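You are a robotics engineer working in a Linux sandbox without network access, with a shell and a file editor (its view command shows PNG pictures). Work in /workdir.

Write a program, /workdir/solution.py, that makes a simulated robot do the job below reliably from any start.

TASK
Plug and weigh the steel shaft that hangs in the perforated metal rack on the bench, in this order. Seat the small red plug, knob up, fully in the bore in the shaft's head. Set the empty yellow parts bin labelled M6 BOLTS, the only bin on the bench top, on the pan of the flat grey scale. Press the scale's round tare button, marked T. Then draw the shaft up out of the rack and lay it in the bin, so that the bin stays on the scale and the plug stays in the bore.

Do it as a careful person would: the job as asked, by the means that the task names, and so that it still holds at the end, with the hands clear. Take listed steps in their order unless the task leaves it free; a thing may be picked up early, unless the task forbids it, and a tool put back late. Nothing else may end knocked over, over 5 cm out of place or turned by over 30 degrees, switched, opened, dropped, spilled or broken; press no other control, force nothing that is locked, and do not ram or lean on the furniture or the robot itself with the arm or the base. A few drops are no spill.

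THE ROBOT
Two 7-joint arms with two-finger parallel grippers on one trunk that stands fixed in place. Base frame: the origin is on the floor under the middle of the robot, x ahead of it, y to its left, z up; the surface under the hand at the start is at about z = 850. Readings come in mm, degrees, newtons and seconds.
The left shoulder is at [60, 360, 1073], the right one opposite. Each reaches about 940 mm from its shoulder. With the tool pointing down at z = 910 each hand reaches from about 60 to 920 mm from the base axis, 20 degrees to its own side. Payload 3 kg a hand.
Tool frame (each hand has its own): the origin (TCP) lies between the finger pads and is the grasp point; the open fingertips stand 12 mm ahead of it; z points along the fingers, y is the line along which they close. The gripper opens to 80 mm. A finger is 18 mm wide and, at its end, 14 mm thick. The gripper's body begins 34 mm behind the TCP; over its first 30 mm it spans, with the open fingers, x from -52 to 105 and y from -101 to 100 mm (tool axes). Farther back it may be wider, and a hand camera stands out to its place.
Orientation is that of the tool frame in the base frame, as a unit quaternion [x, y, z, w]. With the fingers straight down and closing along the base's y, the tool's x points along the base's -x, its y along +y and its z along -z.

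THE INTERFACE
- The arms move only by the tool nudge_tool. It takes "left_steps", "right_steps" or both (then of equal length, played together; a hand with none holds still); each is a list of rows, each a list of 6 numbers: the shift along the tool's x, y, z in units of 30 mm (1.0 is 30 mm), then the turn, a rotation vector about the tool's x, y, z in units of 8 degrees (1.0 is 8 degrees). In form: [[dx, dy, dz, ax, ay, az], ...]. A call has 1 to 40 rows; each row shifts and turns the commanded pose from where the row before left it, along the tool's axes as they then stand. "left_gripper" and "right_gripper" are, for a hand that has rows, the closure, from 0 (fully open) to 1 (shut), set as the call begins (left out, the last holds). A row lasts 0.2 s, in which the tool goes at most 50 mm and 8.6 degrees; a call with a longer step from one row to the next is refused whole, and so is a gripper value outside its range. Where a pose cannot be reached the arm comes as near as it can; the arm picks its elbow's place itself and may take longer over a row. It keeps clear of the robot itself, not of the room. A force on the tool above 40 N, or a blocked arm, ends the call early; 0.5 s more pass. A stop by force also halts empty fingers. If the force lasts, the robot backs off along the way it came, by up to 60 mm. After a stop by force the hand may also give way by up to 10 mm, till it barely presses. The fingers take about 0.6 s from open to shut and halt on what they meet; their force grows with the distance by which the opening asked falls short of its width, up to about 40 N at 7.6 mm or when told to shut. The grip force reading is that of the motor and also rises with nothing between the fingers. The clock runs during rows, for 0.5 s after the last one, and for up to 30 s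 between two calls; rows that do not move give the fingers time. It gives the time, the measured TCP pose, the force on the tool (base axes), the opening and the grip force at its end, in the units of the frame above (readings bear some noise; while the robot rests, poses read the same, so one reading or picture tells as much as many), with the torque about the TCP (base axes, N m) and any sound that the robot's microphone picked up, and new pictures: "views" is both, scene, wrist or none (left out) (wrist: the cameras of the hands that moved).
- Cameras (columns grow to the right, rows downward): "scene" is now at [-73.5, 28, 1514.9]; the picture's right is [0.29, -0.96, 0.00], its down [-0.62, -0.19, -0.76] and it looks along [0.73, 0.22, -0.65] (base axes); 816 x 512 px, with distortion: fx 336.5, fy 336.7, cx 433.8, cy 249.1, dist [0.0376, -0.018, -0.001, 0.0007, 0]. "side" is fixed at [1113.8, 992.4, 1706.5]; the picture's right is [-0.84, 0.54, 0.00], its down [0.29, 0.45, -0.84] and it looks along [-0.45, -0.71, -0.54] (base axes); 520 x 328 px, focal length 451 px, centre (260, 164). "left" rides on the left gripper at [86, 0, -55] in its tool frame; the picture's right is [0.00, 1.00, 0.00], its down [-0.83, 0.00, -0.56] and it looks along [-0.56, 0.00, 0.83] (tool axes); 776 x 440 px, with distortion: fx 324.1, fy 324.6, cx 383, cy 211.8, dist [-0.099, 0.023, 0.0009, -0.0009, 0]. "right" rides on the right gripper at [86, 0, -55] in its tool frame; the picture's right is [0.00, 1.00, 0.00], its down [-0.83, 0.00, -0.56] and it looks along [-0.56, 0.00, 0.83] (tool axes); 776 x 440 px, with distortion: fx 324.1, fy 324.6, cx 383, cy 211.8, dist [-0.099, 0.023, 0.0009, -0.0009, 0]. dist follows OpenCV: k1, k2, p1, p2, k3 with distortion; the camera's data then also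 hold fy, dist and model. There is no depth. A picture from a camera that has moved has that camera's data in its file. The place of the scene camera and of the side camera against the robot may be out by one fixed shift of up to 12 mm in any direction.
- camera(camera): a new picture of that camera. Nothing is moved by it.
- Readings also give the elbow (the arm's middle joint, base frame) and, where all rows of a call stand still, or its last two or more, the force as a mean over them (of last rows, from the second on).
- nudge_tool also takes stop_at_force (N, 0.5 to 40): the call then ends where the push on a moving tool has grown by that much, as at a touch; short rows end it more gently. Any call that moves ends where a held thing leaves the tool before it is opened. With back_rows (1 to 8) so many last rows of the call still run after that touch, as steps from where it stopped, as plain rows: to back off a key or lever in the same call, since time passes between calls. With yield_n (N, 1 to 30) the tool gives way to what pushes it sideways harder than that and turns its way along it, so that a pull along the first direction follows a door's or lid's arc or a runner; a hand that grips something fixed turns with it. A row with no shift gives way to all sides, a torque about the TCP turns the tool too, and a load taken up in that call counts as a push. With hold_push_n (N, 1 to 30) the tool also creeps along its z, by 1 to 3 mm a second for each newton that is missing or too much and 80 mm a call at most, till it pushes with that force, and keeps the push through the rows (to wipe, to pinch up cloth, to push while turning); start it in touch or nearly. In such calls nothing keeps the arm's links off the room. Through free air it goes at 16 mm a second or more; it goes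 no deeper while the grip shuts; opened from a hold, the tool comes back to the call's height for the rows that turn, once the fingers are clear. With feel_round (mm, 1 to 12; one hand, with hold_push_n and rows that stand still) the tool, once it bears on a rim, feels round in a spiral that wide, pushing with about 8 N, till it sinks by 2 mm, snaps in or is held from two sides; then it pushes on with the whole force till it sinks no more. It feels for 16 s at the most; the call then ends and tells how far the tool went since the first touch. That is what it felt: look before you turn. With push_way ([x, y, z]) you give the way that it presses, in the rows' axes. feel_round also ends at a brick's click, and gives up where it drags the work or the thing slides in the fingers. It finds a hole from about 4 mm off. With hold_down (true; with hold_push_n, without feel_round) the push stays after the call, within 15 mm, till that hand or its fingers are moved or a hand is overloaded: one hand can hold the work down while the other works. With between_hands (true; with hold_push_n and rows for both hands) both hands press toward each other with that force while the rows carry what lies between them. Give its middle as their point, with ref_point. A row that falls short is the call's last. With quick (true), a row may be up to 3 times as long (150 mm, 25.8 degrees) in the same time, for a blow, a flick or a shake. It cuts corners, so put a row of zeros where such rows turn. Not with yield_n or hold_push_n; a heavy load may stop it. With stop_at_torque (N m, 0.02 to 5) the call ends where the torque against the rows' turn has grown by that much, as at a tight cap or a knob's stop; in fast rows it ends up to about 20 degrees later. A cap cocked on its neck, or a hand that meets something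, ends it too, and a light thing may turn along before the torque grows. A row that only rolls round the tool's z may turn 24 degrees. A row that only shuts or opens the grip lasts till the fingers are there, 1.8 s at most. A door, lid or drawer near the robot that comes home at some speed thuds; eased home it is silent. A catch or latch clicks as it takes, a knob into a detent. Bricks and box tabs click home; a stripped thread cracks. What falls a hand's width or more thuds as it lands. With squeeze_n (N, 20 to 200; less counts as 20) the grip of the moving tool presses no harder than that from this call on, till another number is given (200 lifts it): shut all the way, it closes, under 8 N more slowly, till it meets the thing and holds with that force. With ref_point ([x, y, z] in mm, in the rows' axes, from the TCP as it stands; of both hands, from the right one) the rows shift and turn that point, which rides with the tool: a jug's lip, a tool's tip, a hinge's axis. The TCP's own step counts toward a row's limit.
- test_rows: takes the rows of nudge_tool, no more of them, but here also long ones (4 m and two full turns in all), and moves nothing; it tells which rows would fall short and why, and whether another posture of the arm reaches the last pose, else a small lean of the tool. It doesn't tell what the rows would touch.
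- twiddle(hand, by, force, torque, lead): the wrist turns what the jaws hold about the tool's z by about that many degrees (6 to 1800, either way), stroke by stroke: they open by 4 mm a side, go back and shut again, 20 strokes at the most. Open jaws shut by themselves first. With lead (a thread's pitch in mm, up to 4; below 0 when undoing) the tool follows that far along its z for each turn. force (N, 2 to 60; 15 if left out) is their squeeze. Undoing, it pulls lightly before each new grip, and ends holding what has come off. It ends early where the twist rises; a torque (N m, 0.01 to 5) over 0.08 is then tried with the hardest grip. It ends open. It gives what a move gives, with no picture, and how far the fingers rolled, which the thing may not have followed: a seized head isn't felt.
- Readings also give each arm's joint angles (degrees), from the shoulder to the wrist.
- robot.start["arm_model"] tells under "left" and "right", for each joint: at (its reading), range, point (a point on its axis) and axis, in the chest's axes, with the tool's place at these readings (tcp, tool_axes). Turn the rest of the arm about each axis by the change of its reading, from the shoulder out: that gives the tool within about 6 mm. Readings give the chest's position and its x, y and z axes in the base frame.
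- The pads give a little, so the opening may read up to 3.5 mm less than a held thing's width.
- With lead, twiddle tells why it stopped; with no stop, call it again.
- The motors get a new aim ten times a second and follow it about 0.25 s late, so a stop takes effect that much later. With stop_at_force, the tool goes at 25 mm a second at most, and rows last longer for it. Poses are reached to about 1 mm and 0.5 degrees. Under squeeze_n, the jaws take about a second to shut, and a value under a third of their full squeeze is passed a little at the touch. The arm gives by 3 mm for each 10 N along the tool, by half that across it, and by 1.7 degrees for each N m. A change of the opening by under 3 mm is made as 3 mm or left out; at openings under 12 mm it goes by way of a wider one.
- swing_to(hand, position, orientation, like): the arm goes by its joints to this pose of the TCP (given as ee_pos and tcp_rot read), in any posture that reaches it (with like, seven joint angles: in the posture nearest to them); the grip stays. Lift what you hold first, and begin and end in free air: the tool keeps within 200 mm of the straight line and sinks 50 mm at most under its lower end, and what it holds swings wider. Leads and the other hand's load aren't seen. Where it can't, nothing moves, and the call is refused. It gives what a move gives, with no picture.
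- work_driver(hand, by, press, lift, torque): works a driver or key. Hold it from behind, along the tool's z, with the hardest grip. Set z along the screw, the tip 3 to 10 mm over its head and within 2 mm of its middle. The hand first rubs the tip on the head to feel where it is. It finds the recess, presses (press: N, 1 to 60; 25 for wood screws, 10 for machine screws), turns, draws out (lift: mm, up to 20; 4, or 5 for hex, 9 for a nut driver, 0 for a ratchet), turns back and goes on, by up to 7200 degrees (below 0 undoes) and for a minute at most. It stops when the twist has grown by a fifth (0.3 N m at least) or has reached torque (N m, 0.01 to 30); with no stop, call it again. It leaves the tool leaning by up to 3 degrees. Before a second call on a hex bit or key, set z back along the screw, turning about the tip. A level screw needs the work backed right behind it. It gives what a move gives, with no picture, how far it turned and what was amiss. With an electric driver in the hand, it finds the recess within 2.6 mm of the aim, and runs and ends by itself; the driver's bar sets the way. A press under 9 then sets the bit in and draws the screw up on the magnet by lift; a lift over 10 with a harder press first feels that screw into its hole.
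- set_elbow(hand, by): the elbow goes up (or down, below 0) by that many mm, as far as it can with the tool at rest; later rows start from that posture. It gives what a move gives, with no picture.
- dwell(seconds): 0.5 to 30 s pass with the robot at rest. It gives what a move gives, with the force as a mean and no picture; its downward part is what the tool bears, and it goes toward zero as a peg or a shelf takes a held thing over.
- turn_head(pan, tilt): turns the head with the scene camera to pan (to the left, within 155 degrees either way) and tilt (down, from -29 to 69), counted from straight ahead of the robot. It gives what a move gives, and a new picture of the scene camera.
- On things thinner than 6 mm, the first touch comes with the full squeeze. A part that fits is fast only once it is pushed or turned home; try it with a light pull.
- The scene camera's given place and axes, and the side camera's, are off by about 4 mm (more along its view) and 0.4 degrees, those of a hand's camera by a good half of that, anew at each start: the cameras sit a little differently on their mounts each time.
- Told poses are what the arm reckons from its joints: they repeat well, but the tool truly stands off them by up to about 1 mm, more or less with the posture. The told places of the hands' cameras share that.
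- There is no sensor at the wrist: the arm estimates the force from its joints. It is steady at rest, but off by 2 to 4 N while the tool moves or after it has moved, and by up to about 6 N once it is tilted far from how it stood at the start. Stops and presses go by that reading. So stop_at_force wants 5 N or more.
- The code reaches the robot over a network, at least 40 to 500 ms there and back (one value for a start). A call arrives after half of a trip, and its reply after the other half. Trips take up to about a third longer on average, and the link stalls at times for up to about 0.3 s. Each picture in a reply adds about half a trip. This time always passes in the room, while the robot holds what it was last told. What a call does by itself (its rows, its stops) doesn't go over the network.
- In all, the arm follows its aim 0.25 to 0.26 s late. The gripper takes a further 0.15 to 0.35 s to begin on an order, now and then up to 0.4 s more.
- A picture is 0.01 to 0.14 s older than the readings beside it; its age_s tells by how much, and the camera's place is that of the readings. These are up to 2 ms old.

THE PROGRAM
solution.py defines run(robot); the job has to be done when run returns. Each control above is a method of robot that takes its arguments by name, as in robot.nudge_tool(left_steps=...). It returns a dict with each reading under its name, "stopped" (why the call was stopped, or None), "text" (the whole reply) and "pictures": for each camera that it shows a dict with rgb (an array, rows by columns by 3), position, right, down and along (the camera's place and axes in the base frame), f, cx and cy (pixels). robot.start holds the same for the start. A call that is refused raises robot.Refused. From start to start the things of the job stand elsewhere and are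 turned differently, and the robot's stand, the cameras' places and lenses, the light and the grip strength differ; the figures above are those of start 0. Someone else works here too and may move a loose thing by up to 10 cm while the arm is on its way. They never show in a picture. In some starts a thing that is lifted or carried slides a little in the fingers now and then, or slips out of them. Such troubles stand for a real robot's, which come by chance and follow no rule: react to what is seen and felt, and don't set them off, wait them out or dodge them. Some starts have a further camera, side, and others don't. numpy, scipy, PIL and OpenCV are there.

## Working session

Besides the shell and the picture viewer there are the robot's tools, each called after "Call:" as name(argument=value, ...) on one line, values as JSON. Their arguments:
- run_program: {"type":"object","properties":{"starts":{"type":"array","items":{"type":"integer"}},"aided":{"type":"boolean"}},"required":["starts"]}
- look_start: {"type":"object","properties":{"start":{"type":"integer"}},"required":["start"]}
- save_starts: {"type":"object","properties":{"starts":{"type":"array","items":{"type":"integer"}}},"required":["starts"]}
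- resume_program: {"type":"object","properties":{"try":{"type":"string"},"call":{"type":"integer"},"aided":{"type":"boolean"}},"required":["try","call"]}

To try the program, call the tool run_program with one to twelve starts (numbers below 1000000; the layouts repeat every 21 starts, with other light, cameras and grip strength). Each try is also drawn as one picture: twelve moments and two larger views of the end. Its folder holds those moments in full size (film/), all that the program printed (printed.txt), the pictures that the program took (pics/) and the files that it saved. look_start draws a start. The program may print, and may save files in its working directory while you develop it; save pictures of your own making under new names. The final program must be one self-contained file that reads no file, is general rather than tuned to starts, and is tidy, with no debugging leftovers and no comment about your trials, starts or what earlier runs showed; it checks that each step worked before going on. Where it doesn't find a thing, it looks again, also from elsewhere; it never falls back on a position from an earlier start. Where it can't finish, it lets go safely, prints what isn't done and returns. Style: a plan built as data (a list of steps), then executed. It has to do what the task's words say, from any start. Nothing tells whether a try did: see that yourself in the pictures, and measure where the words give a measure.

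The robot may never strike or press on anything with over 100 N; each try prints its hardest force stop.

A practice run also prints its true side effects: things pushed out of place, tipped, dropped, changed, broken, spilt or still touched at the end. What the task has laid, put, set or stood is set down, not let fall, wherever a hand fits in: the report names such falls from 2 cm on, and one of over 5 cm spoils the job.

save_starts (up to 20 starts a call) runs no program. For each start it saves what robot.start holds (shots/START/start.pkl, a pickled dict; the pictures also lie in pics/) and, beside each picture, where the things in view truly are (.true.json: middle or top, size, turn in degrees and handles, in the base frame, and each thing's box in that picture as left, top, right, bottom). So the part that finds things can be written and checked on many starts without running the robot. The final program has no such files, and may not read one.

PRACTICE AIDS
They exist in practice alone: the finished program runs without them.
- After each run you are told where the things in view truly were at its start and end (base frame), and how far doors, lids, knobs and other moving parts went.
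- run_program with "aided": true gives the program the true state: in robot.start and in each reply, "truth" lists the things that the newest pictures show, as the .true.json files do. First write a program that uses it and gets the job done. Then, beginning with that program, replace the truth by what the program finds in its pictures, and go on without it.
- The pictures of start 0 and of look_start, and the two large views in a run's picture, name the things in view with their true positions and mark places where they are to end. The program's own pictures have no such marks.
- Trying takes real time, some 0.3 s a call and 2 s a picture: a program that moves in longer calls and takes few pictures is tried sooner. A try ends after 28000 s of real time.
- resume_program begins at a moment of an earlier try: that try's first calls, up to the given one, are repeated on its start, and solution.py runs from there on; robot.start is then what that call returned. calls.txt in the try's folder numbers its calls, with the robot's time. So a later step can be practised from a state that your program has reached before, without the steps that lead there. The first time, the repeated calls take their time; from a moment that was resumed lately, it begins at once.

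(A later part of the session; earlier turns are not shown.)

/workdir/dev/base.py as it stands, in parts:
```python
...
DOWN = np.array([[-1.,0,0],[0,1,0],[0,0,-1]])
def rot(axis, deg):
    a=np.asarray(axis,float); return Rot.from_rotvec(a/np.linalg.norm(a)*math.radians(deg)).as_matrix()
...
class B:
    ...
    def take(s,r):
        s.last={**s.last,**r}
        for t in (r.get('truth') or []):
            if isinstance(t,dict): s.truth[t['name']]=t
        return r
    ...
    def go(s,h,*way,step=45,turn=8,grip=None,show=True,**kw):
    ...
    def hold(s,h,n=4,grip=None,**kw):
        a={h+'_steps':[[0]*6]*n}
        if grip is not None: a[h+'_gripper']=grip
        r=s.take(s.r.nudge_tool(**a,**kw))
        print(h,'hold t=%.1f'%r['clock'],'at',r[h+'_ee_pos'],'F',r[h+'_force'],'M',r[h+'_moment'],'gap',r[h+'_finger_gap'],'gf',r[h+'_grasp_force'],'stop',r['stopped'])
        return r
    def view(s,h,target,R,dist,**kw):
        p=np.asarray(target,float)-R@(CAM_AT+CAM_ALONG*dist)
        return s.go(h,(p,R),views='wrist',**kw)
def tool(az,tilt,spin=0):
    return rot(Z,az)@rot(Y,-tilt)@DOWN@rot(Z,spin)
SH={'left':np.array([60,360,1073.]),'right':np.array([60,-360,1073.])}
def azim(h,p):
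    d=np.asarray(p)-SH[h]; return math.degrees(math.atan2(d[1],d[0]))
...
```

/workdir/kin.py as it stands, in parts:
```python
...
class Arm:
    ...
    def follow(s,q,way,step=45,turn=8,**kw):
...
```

```bash
cd /workdir; cat > lay.py <<'E'
import json,glob
from kin import *
def truth(i):
    T={}
    for f in glob.glob(f'shots/{i}/pics/*.true.json'):
        for t in json.load(open(f))['things']: T[t['name']]=t
    return T
def wrap(a): return (a+180)%360-180
st=pickle.load(open('shots/0/start.pkl','rb'))
ARM={h:Arm(st,h) for h in('left','right')}
def margin(A,qs):
    Q=np.degrees([q for q,e in qs]); e=max(e for q,e in qs)
    lo=np.degrees(A.lo).copy(); lo[3]=27
    m=np.minimum(Q-lo,np.degrees(A.hi)-Q).min(0)
    return (m.min() if e<1 else -e),m.argmin()+1,np.abs(np.diff(Q,axis=0)).max()
if __name__=='__main__':
  seen=set()
  for i in range(21):
    T=truth(i); sh=np.array(T['steel shaft']['centre']); sh[2]=1020; pan=np.array(T['kitchen scale pan']['top'])
    if tuple(sh) in seen: continue
    seen.add(tuple(sh)); res=[]
    for h in ARM:
        A=ARM[h]; sg=1 if h=='left' else -1
        if np.linalg.norm((sh-SH[h])[:2])>950: continue
        q0=A.follow(A.q0,[([420,sg*400,1200],DOWN)])[-1][0]
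        for spin in (0,180):
          for daz in (-60,-30,0,30,60):
            az0=azim(h,sh)+daz; t=60
            if abs(az0)>75: continue
            R0=tool(az0,t,spin)
            # rotate the long way that the last joint allows
            pre=[([sh[0]-200,sh[1],1200],tool(az0,0,0))] if spin==0 else [([420,sg*400,1200],tool(azim(h,sh)+daz/2-sg*90,0)),([sh[0]-200,sh[1],1200],tool(az0,0,180))]
            q1=A.follow(q0,pre+[(sh-R0[:,2]*70+[0,0,30],R0)],step=80,turn=15)
            q2=A.follow(q1[-1][0],[(sh,R0),(sh+[0,0,150],R0)],step=60)
            if margin(A,q2)[0]<0: continue
            for lip in (1,-1):
                az1=90*lip; tip=pan+[0,-lip*80,15]
                way=[(tip+[0,0,130+162],R0)]
                for s in np.linspace(0,1,7):
                    Rt=rot(X,-lip*90*s); R=Rt@rot(Z,s*wrap(az1-az0))@R0
                    way.append((tip+Rt@[0,0,162],R))
                q3=A.follow(q2[-1][0],way,step=60,turn=10)
                m=margin(A,q2+q3)
                res.append((round(m[0]),h[0],spin,daz,lip,f'J{m[1]}',round(m[2])))
    res.sort(reverse=True); print(i,sh[:2]); 
    for lip in (1,-1): print('     ',[r for r in res if r[4]==lip][:4])
E
time python3 lay.py | sed 's/np.int64//g'
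```

```text
0 [800. 182.]
      [(47, 'l', 180, 30, 1, 'J6', 15), (31, 'l', 180, 60, 1, 'J4', 12), (11, 'l', 0, 0, 1, 'J6', 24), (4, 'l', 180, 0, 1, 'J7', 22)]
      [(-10, 'l', 0, 0, -1, 'J4', 37), (-10, 'l', 0, -30, -1, 'J4', 35), (-11, 'l', 0, -60, -1, 'J4', 24), (-14, 'l', 0, 30, -1, 'J7', 26)]
1 [ 550. -368.]
      [(6, 'r', 0, 60, 1, 'J4', 11), (3, 'r', 0, 30, 1, 'J4', 15), (-6, 'r', 180, -30, 1, 'J5', 39), (-6, 'r', 180, -60, 1, 'J5', 44)]
      [(6, 'r', 0, 60, -1, 'J4', 10), (-15, 'r', 180, 30, -1, 'J2', 21), (-31, 'r', 180, -60, -1, 'J4', 12), (-42, 'r', 0, 30, -1, 'J4', 15)]
2 [650. 232.]
      [(27, 'l', 180, 60, 1, 'J4', 22), (25, 'l', 180, 30, 1, 'J4', 31), (0, 'l', 0, 30, 1, 'J7', 18), (-3, 'r', 180, -60, 1, 'J7', 26)]
      [(26, 'r', 180, -30, -1, 'J4', 37), (24, 'r', 180, -60, -1, 'J4', 35), (24, 'l', 0, -60, -1, 'J4', 17), (16, 'l', 0, 30, -1, 'J6', 15)]
3 [700. 282.]
      [(33, 'l', 180, 60, 1, 'J4', 19), (29, 'l', 180, 30, 1, 'J4', 25), (0, 'l', 0, 0, 1, 'J6', 66), (-85, 'l', 180, -30, 1, 'J6', 39)]
      [(28, 'l', 0, -60, -1, 'J4', 16), (23, 'l', 0, -30, -1, 'J5', 56), (0, 'l', 180, 60, -1, 'J7', 15), (0, 'l', 180, 30, -1, 'J7', 14)]
4 [900. 182.]
      [(44, 'l', 180, 30, 1, 'J6', 9), (22, 'l', 0, 0, 1, 'J7', 12), (0, 'l', 180, 0, 1, 'J7', 11), (-3, 'l', 0, 30, 1, 'J7', 10)]
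      [(-67, 'l', 0, 30, -1, 'J7', 19), (-67, 'l', 0, -30, -1, 'J4', 39), (-69, 'l', 0, 0, -1, 'J4', 32), (-84, 'l', 180, 30, -1, 'J7', 20)]
5 [600.  82.]
      [(34, 'l', 180, 60, 1, 'J4', 22), (33, 'l', 180, 30, 1, 'J4', 17), (9, 'r', 0, 30, 1, 'J4', 13), (0, 'r', 0, -60, 1, 'J7', 15)]
      [(15, 'l', 0, -30, -1, 'J5', 66), (13, 'l', 180, 30, -1, 'J7', 12), (12, 'l', 180, 60, -1, 'J7', 13), (9, 'r', 180, -60, -1, 'J4', 17)]
8 [800. 282.]
      [(52, 'l', 180, 60, 1, 'J4', 13), (47, 'l', 180, 30, 1, 'J4', 18), (9, 'l', 0, 0, 1, 'J6', 32), (0, 'l', 180, 0, 1, 'J7', 29)]
      [(45, 'l', 0, -60, -1, 'J4', 15), (35, 'l', 0, -30, -1, 'J6', 34), (6, 'l', 0, 0, -1, 'J6', 52), (-2, 'l', 0, 30, -1, 'J7', 14)]
9 [550. 232.]
      [(12, 'l', 180, 60, 1, 'J4', 28), (11, 'l', 0, 30, 1, 'J4', 15), (9, 'l', 180, 30, 1, 'J4', 33), (9, 'l', 0, 60, 1, 'J7', 14)]
      [(22, 'l', 0, 60, -1, 'J7', 14), (16, 'l', 180, 60, -1, 'J7', 12), (13, 'r', 180, -60, -1, 'J4', 23), (13, 'l', 180, 30, -1, 'J4', 14)]
10 [750. 232.]
      [(45, 'l', 180, 60, 1, 'J4', 16), (41, 'l', 180, 30, 1, 'J4', 20), (5, 'l', 0, 0, 1, 'J6', 52), (4, 'l', 180, 0, 1, 'J6', 43)]
      [(40, 'l', 0, -60, -1, 'J4', 16), (29, 'l', 0, -30, -1, 'J5', 39), (3, 'l', 0, 0, -1, 'J6', 60), (-3, 'l', 180, 60, -1, 'J7', 15)]
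11 [ 750. -168.]
      [(30, 'r', 0, 30, 1, 'J4', 16), (7, 'r', 0, 0, 1, 'J6', 58), (-2, 'r', 180, 30, 1, 'J7', 13), (-3, 'r', 180, 0, 1, 'J7', 55)]
      [(31, 'r', 180, -60, -1, 'J4', 23), (25, 'r', 180, -30, -1, 'J4', 33), (25, 'r', 0, 30, -1, 'J5', 25), (0, 'r', 0, 0, -1, 'J7', 95)]
12 [750. 332.]
      [(40, 'l', 180, 60, 1, 'J4', 16), (35, 'l', 180, 30, 1, 'J4', 22), (4, 'l', 0, 0, 1, 'J6', 68), (2, 'l', 180, 0, 1, 'J6', 56)]
      [(34, 'l', 0, -60, -1, 'J4', 16), (30, 'l', 0, -30, -1, 'J5', 41), (4, 'l', 0, 0, -1, 'J6', 75), (-4, 'l', 0, 30, -1, 'J7', 15)]
13 [750. -68.]
      [(32, 'r', 0, 30, 1, 'J4', 16), (12, 'l', 180, 0, 1, 'J7', 13), (1, 'r', 0, 0, 1, 'J6', 53), (-2, 'r', 180, 0, 1, 'J7', 59)]
      [(30, 'r', 180, -60, -1, 'J4', 25), (25, 'r', 180, -30, -1, 'J4', 23), (10, 'r', 180, 0, -1, 'J6', 72), (2, 'r', 0, 30, -1, 'J5', 38)]
14 [750.  82.]
      [(51, 'l', 180, 30, 1, 'J6', 10), (34, 'r', 0, 30, 1, 'J4', 21), (9, 'l', 180, 0, 1, 'J6', 26), (9, 'l', 0, 0, 1, 'J6', 26)]
      [(33, 'r', 180, -60, -1, 'J4', 25), (29, 'r', 180, -30, -1, 'J4', 30), (-14, 'r', 0, -60, -1, 'J7', 22), (-28, 'r', 0, -30, -1, 'J7', 26)]
17 [550.  32.]
      [(33, 'l', 180, 60, 1, 'J4', 14), (33, 'l', 180, 30, 1, 'J4', 12), (0, 'l', 0, 30, 1, 'J7', 14), (-2, 'l', 0, 60, 1, 'J7', 18)]
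      [(13, 'l', 180, 60, -1, 'J4', 20), (13, 'l', 180, 30, -1, 'J4', 19), (13, 'l', 0, -30, -1, 'J5', 63), (6, 'l', 0, 30, -1, 'J3', 19)]
18 [600. 282.]
      [(15, 'l', 180, 60, 1, 'J4', 23), (14, 'l', 0, 30, 1, 'J4', 13), (13, 'l', 180, 30, 1, 'J4', 27), (0, 'r', 180, -60, 1, 'J7', 27)]
      [(24, 'r', 180, -30, -1, 'J4', 40), (21, 'r', 180, -60, -1, 'J4', 28), (10, 'l', 0, -60, -1, 'J4', 18), (9, 'l', 180, 30, -1, 'J7', 13)]
20 [800.  82.]
      [(45, 'l', 180, 30, 1, 'J6', 9), (42, 'r', 0, 30, 1, 'J4', 20), (5, 'l', 180, 0, 1, 'J7', 16), (4, 'r', 0, 0, 1, 'J6', 36)]
      [(38, 'r', 180, -30, -1, 'J4', 18), (-24, 'r', 0, -30, -1, 'J7', 18), (-69, 'l', 0, 60, -1, 'J7', 25), (-69, 'l', 0, -30, -1, 'J4', 36)]
real	0m12.522s
user	0m10.797s
sys	0m0.117s
```

```bash
cd /workdir; cat > dev/e5.py <<'E'
def run(robot):
    b=B(robot); h='left'
    b.take(robot.turn_head(pan=0,tilt=42))
    c=np.array([603,329,850.]); yaw=172; pan=np.array([623,-30,868.])
    loc=np.array([73.5,5,87-16.])
    g=c+rot(Z,yaw)@loc; R=tool(yaw-180-90,0)
    b.go(h,([620,250,1150],tool(-50,0)),(g+[0,0,70],R),grip=0.5,views='both')
    b.go(h,(g,R),step=15,stop_at_force=8,views='wrist')
    b.hold(h,5,grip=1)
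    b.go(h,(g+[0,0,40],R),step=15); b.hold(h,4,views='both'); T(b,'bin')
    g2=pan+rot(Z,180)@loc; R2=tool(-90,0)
    b.go(h,(g+[-30,0,40],R),(g2+[0,0,22],R2),step=30,views='both'); T(b,'bin')
    b.go(h,(g2+[0,0,-6],R2),step=5,stop_at_force=6); T(b,'bin')
    b.hold(h,4,grip=0.6); T(b,'bin')
    b.go(h,(g2+[0,0,80],R2),step=25,views='both'); T(b,'bin','scale')
    btn=np.array([519,-85,871.])
    b.go(h,([480,300,1200],tool(0,0)))
    h='right'; R=tool(0,28)
    b.go(h,([440,-200,1050],tool(0,10)))
    b.view(h,btn+[0,20,0],tool(0,-10),190,grip=1)
    tip=np.array([9,0,12.])
    p=btn-R@tip
    b.go(h,(p+[-30,0,110],R),(p+[0,0,15],R),step=20,views='wrist')
    r=b.go(h,(p+[0,0,-8],R),step=3,stop_at_force=8,views='wrist'); print(r['text']); T(b,'kitchen scale tare button')
    r=b.go(h,(p+[0,0,15],R),(p+[-30,0,110],R),step=20)
    b.view(h,btn+[0,20,0],tool(0,-10),190)
    T(b,'bin','scale')
    b.go(h,([400,-450,1200],DOWN))
    h='left'; sh=np.array([800,182,1020.]); az0=azim(h,sh)+30; R0=tool(az0,60,180)
    b.go(h,([520,250,1200],tool(-90,0)),([600,160,1200],tool(az0,0,180)),(sh-R0[:,2]*70+[0,0,30],R0),grip=0,views='both')
E
cat dev/base.py dev/e5.py > solution.py; cat > last.sh <<'E'
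D=$(ls -d runs/*|tail -${1:-1}|head -1); echo $D; grep -v -E '^(left_|right_|chest|head|clock|(left|right) joints)' $D/printed.txt | sed -E 's/ J \[[^]]*\]//; s/ stop None//' | cut -c1-${2:-230}; ls $D/pics/ | grep png | tr '\n' ' '
E
```

```text
(no output)
```

Call:
resume_program(try="005_start0", call=20, aided=true)

```text
start 0: the program ran to its end; ended at 98 s after 19 calls; force stops 0; side effects: none; picture: runs/007_start0/film.png
truly, at the start (base frame, mm): red bore plug middle [637.0, -281.0, 867.0], turned -26.0 degrees; shaft bore at A4 top [800.0, 182.0, 999.0], turned -90.0 degrees; yellow parts bin middle [603.0, 329.0, 893.0], turned 172.0 degrees; kitchen scale pan top [623.0, -30.0, 868.0], turned -90.0 degrees; kitchen scale tare button middle [519.0, -85.0, 869.0], slid to -0.0 (shut 0.0, open 2.0); steel shaft middle [800.0, 182.0, 948.0], turned -16.0 degrees; kitchen scale middle [605.0, -30.0, 859.0], turned -90.0 degrees
truly, at the end (base frame, mm): red bore plug middle [800.0, 182.0, 1039.0], turned 13.0 degrees; shaft bore at A4 top [800.0, 182.0, 999.0], turned -91.0 degrees; yellow parts bin middle [603.0, 328.0, 893.0], turned 173.0 degrees; kitchen scale pan top [623.0, -30.0, 868.0], turned -90.0 degrees; kitchen scale tare button middle [519.0, -85.0, 869.0], slid to -0.0 (shut 0.0, open 2.0); steel shaft middle [800.0, 182.0, 948.0], turned -17.0 degrees; kitchen scale middle [605.0, -30.0, 859.0], turned -90.0 degrees; clamp wedge bolt middle [970.0, 540.0, 1138.0], slid to 0.0 (shut 0.0, open 72.0)
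truly, parts that move: kitchen scale tare button slides from 0 (shut) to 2 (open) mm: -0 at the start, -0 to 1.6 on the way, -0 at the end; right bench drawer slides from 0 (shut) to 340 (open) mm: 0 at the start, 0 to 0 on the way, 0 at the end; clamp wedge bolt slides from 0 (shut) to 72 (open) mm: 0 at the start, 0 to 0 on the way, 0 at the end; left bench drawer slides from 0 (shut) to 340 (open) mm: 0 at the start, 0 to 0 on the way, 0 at the end; leak tester start button slides from 0 (shut) to 4 (open) mm: -0 at the start, -0 to -0 on the way, -0 at the end
7] M [0.17, -0.05, 0.06] gap 0.0 gf 30.5 J [9.5, 10.9, 22.6, 118.9, 1.4, 59.4, 31.5] stop None
right t=79.7 at [521.9 -85.5 900.9] err [ 0.6 -0.5  0.1] ang 0.3 F [-0.3, 0.4, -0.7] M [-0.12, -0.01, -0.1] gap 0.0 gf 30.1 J [5.2, 11.6, 22.1, 137.6, -70.6, 17.0, 91.8] stop None
right t=82.5 at [521.6 -84.3 884. ] err [0.3 0.7 6.2] ang 0.4 F [0.0, 1.8, 2.7] M [-0.05, 0.07, -0.24] gap 0.0 gf 30.8 J [6.4, 14.3, 20.8, 136.3, -75.9, 16.9, 96.6] stop stopped in row 8 (right hand): the force on the tool changed by as much as was asked; the commanded pose now lies on the row's line, as far along as the tool got
clock: 82.5
left_ee_pos: [480.5, 299.3, 1200.9]
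left_tcp_rot: [0.002, 1.0, 0.003, 0.0]
left_force: [0.4, 0.0, 0.7]
left_moment: [0.04, 0.04, 0.05]
left_finger_gap: 32.1
left_grasp_force: 0.1
left_joint angles: [6.2, -24.4, 1.8, 124.6, 0.5, 79.8, 7.5]
left_elbow: [4.0, 363.0, 1395.2]
right_ee_pos: [521.6, -84.3, 884.0]
right_tcp_rot: [-0.003, 0.97, 0.002, 0.242]
right_force: [0.0, 1.8, 2.7]
right_moment: [-0.05, 0.07, -0.24]
right_finger_gap: 0.0
right_grasp_force: 30.8
right_joint angles: [6.4, 14.3, 20.8, 136.3, -75.9, 16.9, 96.6]
right_elbow: [208.1, -313.9, 1359.9]
right joints allow a turn about the tool's z of: [20.0, -300.0]
chest position: [-0.1, -0.1, 1073.0]
chest axes: [[1.0, 0.0, 0.0001], [0.0, 1.0, 0.0], [-0.0001, 0.0, 1.0]]
head pan, tilt: [0.0, 41.9]
heard: click
stopped in row 8 (right hand): the force on the tool changed by as much as was asked; the commanded pose now lies on the row's line, as far along as the tool got
     TRUE kitchen scale tare button [519.0, -85.0, 867.0] None None None 1.6
right t=84.8 at [490.9 -84.5 994.7] err [-0.4  0.5 -1.1] ang 0.3 F [1.5, 0.5, -1.9] M [0.11, 0.02, -0.06] gap 0.0 gf 30.4 J [6.9, -7.5, 25.7, 146.0, -35.0, 20.4, 64.1] stop None
right t=86.7 at [516.  -65.2 976.1] err [-0.5 -0.2  0.8] ang 0.7 F [-2.2, 1.1, -1.0] M [0.01, -0.11, -0.14] gap 0.0 gf 30.6 J [10.4, 11.0, 21.8, 118.5, 1.2, 60.3, 31.8] stop None
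     TRUE yellow parts bin [603.0, 328.0, 893.0] 173.0 0 [850.0, 937.0] 
     TRUE kitchen scale [605.0, -30.0, 859.0] -90.0 0 [850.0, 868.0] 
right t=90.8 at [ 400.4 -450.8 1198.4] err [ 0.4 -0.8 -1.6] ang 0.4 F [-0.2, 1.0, 0.1] M [0.01, 0.13, -0.1] gap 0.0 gf 30.9 J [-6.5, -38.1, -6.4, 135.3, -3.7, 82.3, -11.1] stop None
left t=97.8 at [ 742.6  164.6 1084.3] err [ 0.7 -0.2 -0.7] ang 0.1 F [-1.0, 0.8, -0.8] M [0.22, -0.11, 0.08] gap 79.9 gf 0.0 J [30.8, 15.2, -14.3, 109.3, -85.9, 26.4, -72.8] stop None
```

```bash
cd /workdir; ./last.sh
```

```text
runs/007_start0
left t=48.9 at [529.7 334.1 991.7] err [ 0.2 -0.2  0.7] ang 0.2 F [0.9, -0.7, 2.0] M [0.1, -0.01, 0.09] gap 40.2 gf 0.0
left t=53.0 at [529.8 334.6 920.8] err [ 0.3  0.3 -0.2] ang 0.1 F [0.4, 0.6, 1.7] M [-0.09, -0.04, 0.08] gap 40.2 gf 0.1
left hold t=55.6 at [529.6, 334.6, 920.9] F [0.1, 0.4, 1.4] M [-0.09, -0.13, 0.04] gap 2.9 gf 39.9
left t=57.1 at [529.6 334.7 962.2] err [0.1 0.4 1.2] ang 0.1 F [-0.5, 0.5, -1.4] M [-0.04, 0.03, 0.06] gap 9.5 gf 1.0
left hold t=57.9 at [529.4, 334.6, 961.3] F [0.3, 0.8, -0.1] M [-0.07, 0.07, 0.07] gap 0.0 gf 29.6 stop stopped in row 1 (left hand): the held thing left the tool; the commanded pose is now the measured one
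     TRUE yellow parts bin [603.0, 328.0, 893.0] 173.0 0 [850.0, 937.0] 
left t=62.0 at [550.7 -35.  960.3] err [ 1.2 -0.  -0.7] ang 0.4 F [0.6, 1.0, 0.6] M [-0.08, 0.05, 0.1] gap 0.0 gf 30.0
     TRUE yellow parts bin [603.0, 328.0, 893.0] 173.0 0 [850.0, 937.0] 
left t=64.5 at [549.4 -35.3 933.1] err [-0.1 -0.3  0.1] ang 0.3 F [0.6, 0.2, 1.0] M [-0.06, 0.01, 0.22] gap 0.0 gf 30.4
     TRUE yellow parts bin [603.0, 328.0, 893.0] 173.0 0 [850.0, 937.0] 
left hold t=66.7 at [549.6, -35.1, 933.0] F [0.6, 0.2, 1.0] M [-0.08, 0.02, 0.21] gap 32.1 gf 0.0
     TRUE yellow parts bin [603.0, 328.0, 893.0] 173.0 0 [850.0, 937.0] 
left t=68.4 at [ 549.   -34.7 1019.1] err [-0.5  0.3  0.1] ang 0.1 F [0.3, 1.7, -0.1] M [-0.11, -0.05, 0.1] gap 32.1 gf 0.1
     TRUE yellow parts bin [603.0, 328.0, 893.0] 173.0 0 [850.0, 937.0] 
     TRUE kitchen scale [605.0, -30.0, 859.0] -90.0 0 [850.0, 868.0] 
left t=72.0 at [ 480.7  299.6 1200.5] err [ 0.7 -0.4  0.5] ang 0.2 F [-0.1, -0.6, 0.4] M [0.05, -0.14, 0.14] gap 32.1 gf 0.2
right t=74.5 at [ 438.8 -200.  1050. ] err [-1.2  0.   0. ] ang 0.2 F [-1.1, 0.9, -0.7] M [-0.17, -0.16, 0.01] gap 79.9 gf 0.0
right t=76.5 at [517.4 -64.8 975.7] err [0.9 0.2 0.4] ang 0.3 F [-1.5, -1.1, 0.7] M [0.17, -0.05, 0.06] gap 0.0 gf 30.5
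right t=79.7 at [521.9 -85.5 900.9] err [ 0.6 -0.5  0.1] ang 0.3 F [-0.3, 0.4, -0.7] M [-0.12, -0.01, -0.1] gap 0.0 gf 30.1
right t=82.5 at [521.6 -84.3 884. ] err [0.3 0.7 6.2] ang 0.4 F [0.0, 1.8, 2.7] M [-0.05, 0.07, -0.24] gap 0.0 gf 30.8 stop stopped in row 8 (right hand): the force on the tool changed by as much as was asked; the commanded pose n
heard: click
stopped in row 8 (right hand): the force on the tool changed by as much as was asked; the commanded pose now lies on the row's line, as far along as the tool got
     TRUE kitchen scale tare button [519.0, -85.0, 867.0] None None None 1.6
right t=84.8 at [490.9 -84.5 994.7] err [-0.4  0.5 -1.1] ang 0.3 F [1.5, 0.5, -1.9] M [0.11, 0.02, -0.06] gap 0.0 gf 30.4
right t=86.7 at [516.  -65.2 976.1] err [-0.5 -0.2  0.8] ang 0.7 F [-2.2, 1.1, -1.0] M [0.01, -0.11, -0.14] gap 0.0 gf 30.6
     TRUE yellow parts bin [603.0, 328.0, 893.0] 173.0 0 [850.0, 937.0] 
     TRUE kitchen scale [605.0, -30.0, 859.0] -90.0 0 [850.0, 868.0] 
right t=90.8 at [ 400.4 -450.8 1198.4] err [ 0.4 -0.8 -1.6] ang 0.4 F [-0.2, 1.0, 0.1] M [0.01, 0.13, -0.1] gap 0.0 gf 30.9
left t=97.8 at [ 742.6  164.6 1084.3] err [ 0.7 -0.2 -0.7] ang 0.1 F [-1.0, 0.8, -0.8] M [0.22, -0.11, 0.08] gap 79.9 gf 0.0
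027_left.png 029_scene.png 030_left.png 030_scene.png 031_left.png 035_left.png 035_scene.png 036_left.png 036_scene.png 039_left.png 039_scene.png 043_right.png 044_right.png 046_right.png 049_right.png 052_left.png 052_scene.png 
```

```bash
cd /workdir; python3 - <<'E'
s=open('dev/e5.py').read()
a=s.index("    b.go(h,(g,R),step=15,stop"); e=s.index("    g2=pan")
s=s[:a]+'''    for k in range(3):
        t=b.truth['yellow parts bin']; c=np.array(t['centre']); c[2]=850; yaw=t['yaw']; g=c+rot(Z,yaw)@loc; R=tool(yaw-270,0)
        b.go(h,(g+[0,0,40],R),grip=0.5)
        b.go(h,(g,R),step=15,stop_at_force=8)
        b.hold(h,5,grip=1)
        b.go(h,(g+[0,0,40],R),step=15); r=b.hold(h,4,views='both'); T(b,'bin')
        if r[h+'_finger_gap']>1.5 and not r['stopped']: break
'''+s[e:]
s=s.replace("    b.view(h,btn+[0,20,0],tool(0,-10),190,grip=1)","    b.view(h,btn+[0,20,0],tool(0,10),230,grip=1)").replace("    b.view(h,btn+[0,20,0],tool(0,-10),190)","    b.view(h,btn+[0,20,0],tool(0,10),230)")
s=s.replace("    b.go(h,(p+[-30,0,110],R),(p+[0,0,15],R)","    b.go(h,(p+[-60,0,110],R),(p+[0,0,15],R)").replace("(p+[-30,0,110],R),step=20)","(p+[-60,0,110],R),step=20)")
open('dev/e5.py','w').write(s)
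E
cat dev/base.py dev/e5.py > solution.py
```

```text
(no output)
```

Call:
resume_program(try="005_start0", call=20, aided=true)

```text
start 0: the program ran to its end; ended at 115 s after 26 calls; force stops 0; side effects: none; picture: runs/008_start0/film.png
truly, at the start (base frame, mm): red bore plug middle [637.0, -281.0, 867.0], turned -26.0 degrees; shaft bore at A4 top [800.0, 182.0, 999.0], turned -90.0 degrees; yellow parts bin middle [603.0, 329.0, 893.0], turned 172.0 degrees; kitchen scale pan top [623.0, -30.0, 868.0], turned -90.0 degrees; kitchen scale tare button middle [519.0, -85.0, 869.0], slid to -0.0 (shut 0.0, open 2.0); steel shaft middle [800.0, 182.0, 948.0], turned -16.0 degrees; kitchen scale middle [605.0, -30.0, 859.0], turned -90.0 degrees
truly, at the end (base frame, mm): red bore plug middle [800.0, 182.0, 1039.0], turned 13.0 degrees; shaft bore at A4 top [800.0, 182.0, 999.0], turned -91.0 degrees; yellow parts bin middle [595.0, 249.0, 893.0], turned 179.0 degrees; kitchen scale pan top [623.0, -30.0, 868.0], turned -90.0 degrees; kitchen scale tare button middle [519.0, -85.0, 869.0], slid to -0.0 (shut 0.0, open 2.0); steel shaft middle [800.0, 182.0, 948.0], turned -17.0 degrees; kitchen scale middle [605.0, -30.0, 859.0], turned -90.0 degrees; clamp wedge bolt middle [970.0, 540.0, 1138.0], slid to 0.0 (shut 0.0, open 72.0)
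truly, parts that move: kitchen scale tare button slides from 0 (shut) to 2 (open) mm: -0 at the start, -0 to 1.5 on the way, -0 at the end; clamp wedge bolt slides from 0 (shut) to 72 (open) mm: 0 at the start, 0 to 0 on the way, 0 at the end; left bench drawer slides from 0 (shut) to 340 (open) mm: 0 at the start, 0 to 0 on the way, 0 at the end; leak tester start button slides from 0 (shut) to 4 (open) mm: -0 at the start, -0 to -0 on the way, -0 at the end; right bench drawer slides from 0 (shut) to 340 (open) mm: 0 at the start, 0 to 0 on the way, 0 at the end
19] gap 0.0 gf 31.0 J [7.5, -8.3, 30.6, 141.0, -3.4, 38.3, 40.8] stop None
right t=97.7 at [521.4 -84.7 900.2] err [ 0.1  0.3 -0.6] ang 0.3 F [0.1, 1.1, 1.4] M [-0.03, 0.05, -0.21] gap 0.0 gf 31.2 J [-10.5, 13.9, 38.4, 136.9, -74.3, 20.9, 93.9] stop None
right t=100.5 at [521.4 -83.9 884.2] err [0.1 1.1 6.4] ang 0.2 F [-0.4, 0.1, 2.8] M [0.02, -0.11, -0.11] gap 0.0 gf 31.1 J [-8.9, 16.6, 36.6, 135.9, -80.2, 21.2, 98.7] stop stopped in row 8 (right hand): the force on the tool changed by as much as was asked; the commanded pose now lies on the row's line, as far along as the tool got
clock: 100.5
left_ee_pos: [477.0, 298.8, 1201.1]
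left_tcp_rot: [-0.003, 1.0, -0.001, 0.003]
left_force: [1.0, -0.1, 0.0]
left_moment: [-0.1, 0.21, -0.02]
left_finger_gap: 32.1
left_grasp_force: 0.1
left_joint angles: [6.6, -25.3, 1.5, 125.5, 0.7, 79.4, 8.0]
left_elbow: [-0.2, 364.9, 1394.0]
right_ee_pos: [521.4, -83.9, 884.2]
right_tcp_rot: [-0.001, 0.97, 0.001, 0.243]
right_force: [-0.4, 0.1, 2.8]
right_moment: [0.02, -0.11, -0.11]
right_finger_gap: 0.0
right_grasp_force: 31.1
right_joint angles: [-8.9, 16.6, 36.6, 135.9, -80.2, 21.2, 98.7]
right_elbow: [218.9, -335.0, 1356.9]
right joints allow a turn about the tool's z of: [20.0, -300.0]
chest position: [-0.1, -0.1, 1073.0]
chest axes: [[1.0, 0.0, 0.0001], [0.0, 1.0, 0.0], [-0.0001, 0.0, 1.0]]
head pan, tilt: [0.0, 41.9]
heard: click
stopped in row 8 (right hand): the force on the tool changed by as much as was asked; the commanded pose now lies on the row's line, as far along as the tool got
     TRUE kitchen scale tare button [519.0, -85.0, 868.0] None None None 1.5
right t=103.0 at [461.2 -85.7 995.2] err [-0.1 -0.7 -0.6] ang 0.2 F [-1.3, 0.6, -1.2] M [0.01, -0.3, -0.27] gap 0.0 gf 31.2 J [-1.9, -13.9, 37.5, 151.3, -25.1, 18.4, 58.7] stop None
right t=104.5 at [452.7 -64.6 996.6] err [-0.4  0.4 -0.3] ang 0.3 F [-0.7, -0.7, 0.6] M [0.16, -0.09, -0.08] gap 0.0 gf 30.5 J [7.9, -8.3, 30.3, 141.2, -3.2, 38.1, 40.8] stop None
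     TRUE yellow parts bin [595.0, 249.0, 893.0] 179.0 0 [850.0, 937.0] 
     TRUE kitchen scale [605.0, -30.0, 859.0] -90.0 0 [850.0, 868.0] 
right t=107.8 at [ 401.  -449.8 1201.1] err [1.  0.2 1.1] ang 0.3 F [-2.5, 1.0, -0.4] M [-0.12, -0.22, -0.16] gap 0.0 gf 31.4 J [-3.3, -37.9, -8.5, 134.5, -5.1, 83.2, -9.6] stop None
left t=114.7 at [ 742.3  164.2 1085.5] err [ 0.4 -0.6  0.5] ang 0.3 F [-0.2, 1.3, -1.1] M [0.24, -0.21, 0.03] gap 79.9 gf 0.0 J [31.4, 15.2, -14.8, 109.3, -85.8, 26.6, -72.7] stop None
```

```bash
cd /workdir; ./last.sh; tail -3 $(ls -d runs/*|tail -1)/calls.txt
```

```text
runs/008_start0
left t=48.9 at [529.7 334.4 991.1] err [0.2 0.1 0.1] ang 0.3 F [0.4, -0.7, 2.0] M [0.11, -0.01, 0.11] gap 40.2 gf 0.0
left t=50.4 at [529.9 334.5 961.8] err [0.4 0.2 0.8] ang 0.2 F [-0.5, 0.5, 1.4] M [0.03, -0.11, 0.1] gap 40.2 gf 0.1
left t=53.0 at [529.  333.8 920.7] err [-0.5 -0.5 -0.3] ang 0.5 F [0.2, 1.0, 1.8] M [-0.09, -0.05, 0.04] gap 40.2 gf 0.0
left hold t=55.3 at [529.2, 334.1, 920.8] F [-0.1, 1.1, 1.6] M [-0.16, -0.03, -0.04] gap 2.9 gf 39.2
left t=57.0 at [529.6 334.2 961.5] err [ 0.1 -0.1  0.5] ang 0.3 F [-0.3, -0.5, 0.6] M [0.06, -0.01, 0.01] gap 0.0 gf 29.6 stop stopped in row 3 (left hand): the held thing left the tool; the commanded pose is now the measured one
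left hold t=58.8 at [529.6, 334.2, 961.3] F [-0.5, -0.5, 0.4] M [0.05, -0.03, 0.01] gap 0.0 gf 28.6
     TRUE yellow parts bin [602.0, 329.0, 893.0] 173.0 0 [850.0, 937.0] 
left t=60.8 at [528.7 333.1 961.2] err [0.3 0.1 0.2] ang 0.3 F [0.3, 0.4, 0.9] M [-0.01, 0.01, 0.01] gap 40.0 gf 0.0
left t=63.4 at [528.4 332.2 921.3] err [-0.  -0.8  0.3] ang 0.5 F [0.1, 0.3, 2.7] M [-0.06, 0.11, 0.13] gap 40.0 gf 0.1
left hold t=65.7 at [528.3, 332.3, 921.2] F [-0.5, 0.0, 3.2] M [-0.54, 0.1, 0.0] gap 2.9 gf 40.2
left t=67.2 at [527.6 333.6 961.1] err [-0.8  0.6  0.1] ang 0.3 F [-0.5, -0.2, -1.8] M [0.05, 0.23, 0.1] gap 2.9 gf 40.6
left hold t=68.9 at [527.5, 333.7, 961.1] F [-0.5, -0.1, -2.1] M [0.04, 0.22, 0.11] gap 2.9 gf 40.5
     TRUE yellow parts bin [601.0, 331.0, 933.0] 173.0 0 [889.0, 977.0] 
left t=71.4 at [519.3 190.7 959.8] err [-30.2 225.7  -1.2] ang 4.1 F [2.2, 1.7, -0.1] M [-0.28, 0.15, 0.12] gap 0.0 gf 31.0 stop stopped in row 7 (left hand): the held thing left the tool; the commanded pose is now the measured on
     TRUE yellow parts bin [595.0, 249.0, 893.0] 179.0 0 [850.0, 937.0] 
left t=82.9 at [548.8 -36.3 931.9] err [-0.7 -1.3 -1.1] ang 0.4 F [0.3, 0.9, 0.1] M [-0.13, 0.1, 0.18] gap 0.0 gf 31.0
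     TRUE yellow parts bin [595.0, 249.0, 893.0] 179.0 0 [850.0, 937.0] 
left hold t=85.0 at [549.0, -36.2, 932.1] F [0.2, 0.9, 0.0] M [-0.11, 0.09, 0.17] gap 32.1 gf 0.0
     TRUE yellow parts bin [595.0, 249.0, 893.0] 179.0 0 [850.0, 937.0] 
left t=86.7 at [ 550.1  -34.4 1018.9] err [ 0.6  0.6 -0.1] ang 0.2 F [0.8, 1.4, -0.4] M [-0.08, 0.09, 0.09] gap 32.1 gf 0.0
     TRUE yellow parts bin [595.0, 249.0, 893.0] 179.0 0 [850.0, 937.0] 
     TRUE kitchen scale [605.0, -30.0, 859.0] -90.0 0 [850.0, 868.0] 
left t=90.5 at [ 477.1  299.  1201.3] err [-2.9 -1.   1.3] ang 0.8 F [1.1, 0.1, 0.0] M [0.0, 0.14, -0.04] gap 32.1 gf 0.1
right t=93.0 at [ 439.7 -200.2 1049.5] err [-0.3 -0.2 -0.5] ang 0.1 F [0.2, -0.5, 0.3] M [0.22, 0.0, 0.05] gap 79.9 gf 0.1
right t=94.8 at [453.5 -65.  997.7] err [0.4 0.  0.8] ang 0.2 F [-0.5, -0.7, 1.1] M [0.33, -0.09, -0.19] gap 0.0 gf 31.0
right t=97.7 at [521.4 -84.7 900.2] err [ 0.1  0.3 -0.6] ang 0.3 F [0.1, 1.1, 1.4] M [-0.03, 0.05, -0.21] gap 0.0 gf 31.2
right t=100.5 at [521.4 -83.9 884.2] err [0.1 1.1 6.4] ang 0.2 F [-0.4, 0.1, 2.8] M [0.02, -0.11, -0.11] gap 0.0 gf 31.1 stop stopped in row 8 (right hand): the force on the tool changed by as much as was asked; the commanded pose
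heard: click
stopped in row 8 (right hand): the force on the tool changed by as much as was asked; the commanded pose now lies on the row's line, as far along as the tool got
     TRUE kitchen scale tare button [519.0, -85.0, 868.0] None None None 1.5
right t=103.0 at [461.2 -85.7 995.2] err [-0.1 -0.7 -0.6] ang 0.2 F [-1.3, 0.6, -1.2] M [0.01, -0.3, -0.27] gap 0.0 gf 31.2
right t=104.5 at [452.7 -64.6 996.6] err [-0.4  0.4 -0.3] ang 0.3 F [-0.7, -0.7, 0.6] M [0.16, -0.09, -0.08] gap 0.0 gf 30.5
     TRUE yellow parts bin [595.0, 249.0, 893.0] 179.0 0 [850.0, 937.0] 
     TRUE kitchen scale [605.0, -30.0, 859.0] -90.0 0 [850.0, 868.0] 
right t=107.8 at [ 401.  -449.8 1201.1] err [1.  0.2 1.1] ang 0.3 F [-2.5, 1.0, -0.4] M [-0.12, -0.22, -0.16] gap 0.0 gf 31.4
left t=114.7 at [ 742.3  164.2 1085.5] err [ 0.4 -0.6  0.5] ang 0.3 F [-0.2, 1.3, -1.1] M [0.24, -0.21, 0.03] gap 79.9 gf 0.0
028_left.png 029_scene.png 030_left.png 030_scene.png 036_left.png 036_scene.png 042_left.png 042_scene.png 043_left.png 043_scene.png 048_left.png 048_scene.png 052_right.png 053_right.png 054_right.png 057_right.png 060_left.png 060_scene.png 44 104.5 s nudge_tool
45 107.8 s nudge_tool
46 114.7 s nudge_tool
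```

```bash
cd /workdir; python3 - <<'E'
s=open('dev/e5.py').read()
a=s.index("    for k in range(3):"); e=s.index("    b.go(h,(g2+[0,0,-6]")
s=s[:a]+'''    g2=pan+rot(Z,180)@loc; R2=tool(-90,0)
    for k in range(5):
        t=b.truth['yellow parts bin']; c=np.array(t['centre']); c[2]=850; yaw=t['yaw']; g=c+rot(Z,yaw)@loc; R=tool(yaw-270,0)
        b.go(h,(g+[0,0,40],R),grip=0.5)
        b.go(h,(g,R),step=15,stop_at_force=8)
        b.hold(h,5,grip=1)
        r=b.go(h,(g+[-10,0,35],R),(g2+[0,0,15],R2),step=30); r=b.hold(h,4,views='both'); T(b,'bin')
        if r[h+'_finger_gap']>1.5 and not r['stopped']: break
'''+s[e:]
open('dev/e5.py','w').write(s)
E
cat dev/base.py dev/e5.py > solution.py
```

```text
(no output)
```

Call:
resume_program(try="005_start0", call=20, aided=true)

```text
start 0: the program ran to its end; ended at 98 s after 19 calls; force stops 0; side effects: none; picture: runs/009_start0/film.png
truly, at the start (base frame, mm): red bore plug middle [637.0, -281.0, 867.0], turned -26.0 degrees; shaft bore at A4 top [800.0, 182.0, 999.0], turned -90.0 degrees; yellow parts bin middle [603.0, 329.0, 893.0], turned 172.0 degrees; kitchen scale pan top [623.0, -30.0, 868.0], turned -90.0 degrees; kitchen scale tare button middle [519.0, -85.0, 869.0], slid to -0.0 (shut 0.0, open 2.0); steel shaft middle [800.0, 182.0, 948.0], turned -16.0 degrees; kitchen scale middle [605.0, -30.0, 859.0], turned -90.0 degrees
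truly, at the end (base frame, mm): red bore plug middle [800.0, 182.0, 1039.0], turned 13.0 degrees; shaft bore at A4 top [800.0, 182.0, 999.0], turned -91.0 degrees; yellow parts bin middle [623.0, -30.0, 911.0], turned -180.0 degrees; kitchen scale pan top [623.0, -30.0, 868.0], turned -90.0 degrees; kitchen scale tare button middle [519.0, -85.0, 869.0], slid to -0.0 (shut 0.0, open 2.0); steel shaft middle [800.0, 182.0, 948.0], turned -17.0 degrees; kitchen scale middle [605.0, -30.0, 859.0], turned -90.0 degrees; clamp wedge bolt middle [970.0, 540.0, 1138.0], slid to 0.0 (shut 0.0, open 72.0)
truly, parts that move: kitchen scale tare button slides from 0 (shut) to 2 (open) mm: -0 at the start, -0 to 1.6 on the way, -0 at the end; clamp wedge bolt slides from 0 (shut) to 72 (open) mm: 0 at the start, 0 to 0 on the way, 0 at the end; left bench drawer slides from 0 (shut) to 340 (open) mm: 0 at the start, 0 to 0 on the way, 0 at the end; leak tester start button slides from 0 (shut) to 4 (open) mm: -0 at the start, -0 to -0 on the way, -0 at the end; right bench drawer slides from 0 (shut) to 340 (open) mm: 0 at the start, 0 to 0 on the way, 0 at the end
23, 0.01, 0.11] gap 0.0 gf 30.8 J [7.6, -8.4, 30.6, 141.2, -3.1, 38.0, 40.8] stop None
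right t=79.3 at [522.  -85.1 900.2] err [ 0.7 -0.1 -0.6] ang 0.2 F [-1.9, 1.1, 0.4] M [-0.03, -0.18, -0.06] gap 0.0 gf 30.1 J [-10.8, 13.9, 38.6, 137.0, -74.7, 20.6, 93.9] stop None
right t=82.2 at [521.5 -85.6 884.1] err [ 0.2 -0.6  6.3] ang 0.3 F [-0.8, 0.9, 2.3] M [-0.09, -0.15, -0.1] gap 0.0 gf 30.5 J [-9.3, 16.6, 36.9, 136.0, -79.8, 21.0, 98.2] stop stopped in row 8 (right hand): the force on the tool changed by as much as was asked; the commanded pose now lies on the row's line, as far along as the tool got
clock: 82.2
left_ee_pos: [480.9, 299.5, 1199.6]
left_tcp_rot: [0.001, 1.0, -0.002, 0.0]
left_force: [0.6, 0.5, 0.3]
left_moment: [-0.05, 0.07, 0.11]
left_finger_gap: 31.9
left_grasp_force: 0.1
left_joint angles: [6.9, -24.4, 1.0, 124.8, 0.6, 79.5, 7.6]
left_elbow: [5.0, 364.8, 1395.0]
right_ee_pos: [521.5, -85.6, 884.1]
right_tcp_rot: [-0.001, 0.971, 0.002, 0.241]
right_force: [-0.8, 0.9, 2.3]
right_moment: [-0.09, -0.15, -0.1]
right_finger_gap: 0.0
right_grasp_force: 30.5
right_joint angles: [-9.3, 16.6, 36.9, 136.0, -79.8, 21.0, 98.2]
right_elbow: [219.1, -335.8, 1357.0]
right joints allow a turn about the tool's z of: [20.0, -300.0]
chest position: [-0.1, -0.1, 1073.0]
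chest axes: [[1.0, 0.0, 0.0001], [0.0, 1.0, 0.0], [-0.0001, 0.0, 1.0]]
head pan, tilt: [0.0, 41.9]
heard: click
stopped in row 8 (right hand): the force on the tool changed by as much as was asked; the commanded pose now lies on the row's line, as far along as the tool got
     TRUE kitchen scale tare button [519.0, -85.0, 867.0] None None None 1.6
right t=84.7 at [460.3 -84.1 995.7] err [-1.   0.9 -0.1] ang 0.2 F [1.3, 0.1, -2.3] M [0.18, 0.03, -0.08] gap 0.0 gf 30.1 J [-2.0, -13.9, 37.9, 151.0, -25.6, 18.9, 59.8] stop None
right t=86.3 at [453.1 -64.5 996.6] err [-0.   0.5 -0.3] ang 0.3 F [0.1, -1.0, -0.4] M [0.22, 0.02, 0.0] gap 0.0 gf 31.0 J [8.0, -8.2, 30.3, 141.1, -3.5, 38.3, 40.7] stop None
     TRUE yellow parts bin [623.0, -30.0, 911.0] -180.0 0 [868.0, 955.0] 
     TRUE kitchen scale [605.0, -30.0, 859.0] -90.0 0 [850.0, 868.0] 
right t=89.4 at [ 397.5 -450.4 1199.3] err [-2.5 -0.4 -0.7] ang 0.7 F [-1.0, 1.1, -0.7] M [-0.1, 0.04, -0.01] gap 0.0 gf 30.3 J [-3.3, -38.8, -8.8, 135.4, -5.1, 82.8, -9.3] stop None
left t=97.2 at [ 742.   165.4 1085.2] err [0.1 0.6 0.2] ang 0.3 F [0.4, -0.8, 0.7] M [0.25, 0.28, 0.22] gap 79.9 gf 0.0 J [31.3, 15.1, -15.0, 109.5, -85.7, 25.9, -73.1] stop None
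```

```bash
cd /workdir; ./last.sh | head -32; tail -1 $(ls -d runs/*|tail -1)/calls.txt; ls $(ls -d runs/*|tail -1)/pics | grep png | tr '\n' ' '
```

```text
runs/009_start0
left t=48.9 at [529.5 334.4 991.9] err [-0.   0.1  0.9] ang 0.3 F [0.7, -0.8, 1.2] M [0.12, 0.01, 0.06] gap 40.2 gf 0.0
left t=50.4 at [529.2 334.5 960.9] err [-0.3  0.2 -0.1] ang 0.4 F [-0.6, 0.3, 1.3] M [0.07, -0.12, 0.08] gap 40.2 gf 0.1
left t=53.0 at [529.7 334.  921.4] err [ 0.2 -0.3  0.4] ang 0.5 F [0.3, 0.8, 1.9] M [-0.08, -0.06, 0.07] gap 40.2 gf 0.0
left hold t=55.3 at [529.5, 334.0, 921.1] F [1.0, 0.6, 1.0] M [-0.18, 0.08, 0.08] gap 2.9 gf 39.7
left t=59.2 at [548.2 -34.9 952.1] err [-1.3  0.1 -1.9] ang 0.5 F [0.5, 1.6, -2.6] M [-0.11, 0.27, 0.02] gap 2.9 gf 39.9
left hold t=61.0 at [548.1, -35.1, 952.9] F [0.4, 1.3, -2.5] M [-0.08, 0.24, 0.01] gap 2.9 gf 40.4
     TRUE yellow parts bin [622.0, -30.0, 925.0] 180.0 0 [881.0, 968.0] 
left t=63.3 at [548.8 -35.7 939.8] err [-0.7 -0.7  6.8] ang 0.3 F [0.4, 0.9, -0.6] M [-0.21, 0.29, 0.1] gap 2.9 gf 39.6 stop stopped in row 4 (left hand): the force on the tool changed by as much as was asked; the commanded pose n
     TRUE yellow parts bin [623.0, -30.0, 912.0] -180.0 0 [868.0, 956.0] 
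left hold t=65.4 at [548.9, -35.7, 939.8] F [0.4, 1.3, 0.5] M [-0.16, 0.18, 0.1] gap 31.9 gf 0.0
     TRUE yellow parts bin [623.0, -30.0, 911.0] -180.0 0 [868.0, 955.0] 
left t=67.2 at [ 550.   -34.2 1018.1] err [ 0.5  0.8 -0.9] ang 0.3 F [-0.8, -0.3, 1.0] M [0.04, 0.05, 0.18] gap 31.9 gf 0.1
     TRUE yellow parts bin [623.0, -30.0, 911.0] -180.0 0 [868.0, 955.0] 
     TRUE kitchen scale [605.0, -30.0, 859.0] -90.0 0 [850.0, 868.0] 
left t=71.8 at [ 481.   299.6 1199.5] err [ 1.  -0.4 -0.5] ang 0.3 F [1.0, 1.2, 0.5] M [-0.25, 0.13, 0.09] gap 31.9 gf 0.2
right t=74.4 at [ 440.  -199.5 1049.1] err [ 0.   0.5 -0.9] ang 0.3 F [-1.2, -0.6, -1.2] M [0.17, -0.1, -0.07] gap 79.9 gf 0.1
right t=76.3 at [453.5 -64.3 997.9] err [0.4 0.7 1. ] ang 0.3 F [-0.6, -2.1, 0.6] M [0.23, 0.01, 0.11] gap 0.0 gf 30.8
right t=79.3 at [522.  -85.1 900.2] err [ 0.7 -0.1 -0.6] ang 0.2 F [-1.9, 1.1, 0.4] M [-0.03, -0.18, -0.06] gap 0.0 gf 30.1
right t=82.2 at [521.5 -85.6 884.1] err [ 0.2 -0.6  6.3] ang 0.3 F [-0.8, 0.9, 2.3] M [-0.09, -0.15, -0.1] gap 0.0 gf 30.5 stop stopped in row 8 (right hand): the force on the tool changed by as much as was asked; the commanded po
heard: click
stopped in row 8 (right hand): the force on the tool changed by as much as was asked; the commanded pose now lies on the row's line, as far along as the tool got
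     TRUE kitchen scale tare button [519.0, -85.0, 867.0] None None None 1.6
right t=84.7 at [460.3 -84.1 995.7] err [-1.   0.9 -0.1] ang 0.2 F [1.3, 0.1, -2.3] M [0.18, 0.03, -0.08] gap 0.0 gf 30.1
right t=86.3 at [453.1 -64.5 996.6] err [-0.   0.5 -0.3] ang 0.3 F [0.1, -1.0, -0.4] M [0.22, 0.02, 0.0] gap 0.0 gf 31.0
     TRUE yellow parts bin [623.0, -30.0, 911.0] -180.0 0 [868.0, 955.0] 
     TRUE kitchen scale [605.0, -30.0, 859.0] -90.0 0 [850.0, 868.0] 
right t=89.4 at [ 397.5 -450.4 1199.3] err [-2.5 -0.4 -0.7] ang 0.7 F [-1.0, 1.1, -0.7] M [-0.1, 0.04, -0.01] gap 0.0 gf 30.3
left t=97.2 at [ 742.   165.4 1085.2] err [0.1 0.6 0.2] ang 0.3 F [0.4, -0.8, 0.7] M [0.25, 0.28, 0.22] gap 79.9 gf 0.0
028_left.png 029_scene.png 030_left.png 030_scene.png 036_left.png 036_scene.png 039_left.png 039_scene.png 043_right.png 044_right.png 045_right.png 048_right.png 051_left.png 051_scene.png 39 97.2 s nudge_tool
028_left.png 029_scene.png 030_left.png 030_scene.png 036_left.png 036_scene.png 039_left.png 039_scene.png 043_right.png 044_right.png 045_right.png 048_right.png 051_left.png 051_scene.png 
```

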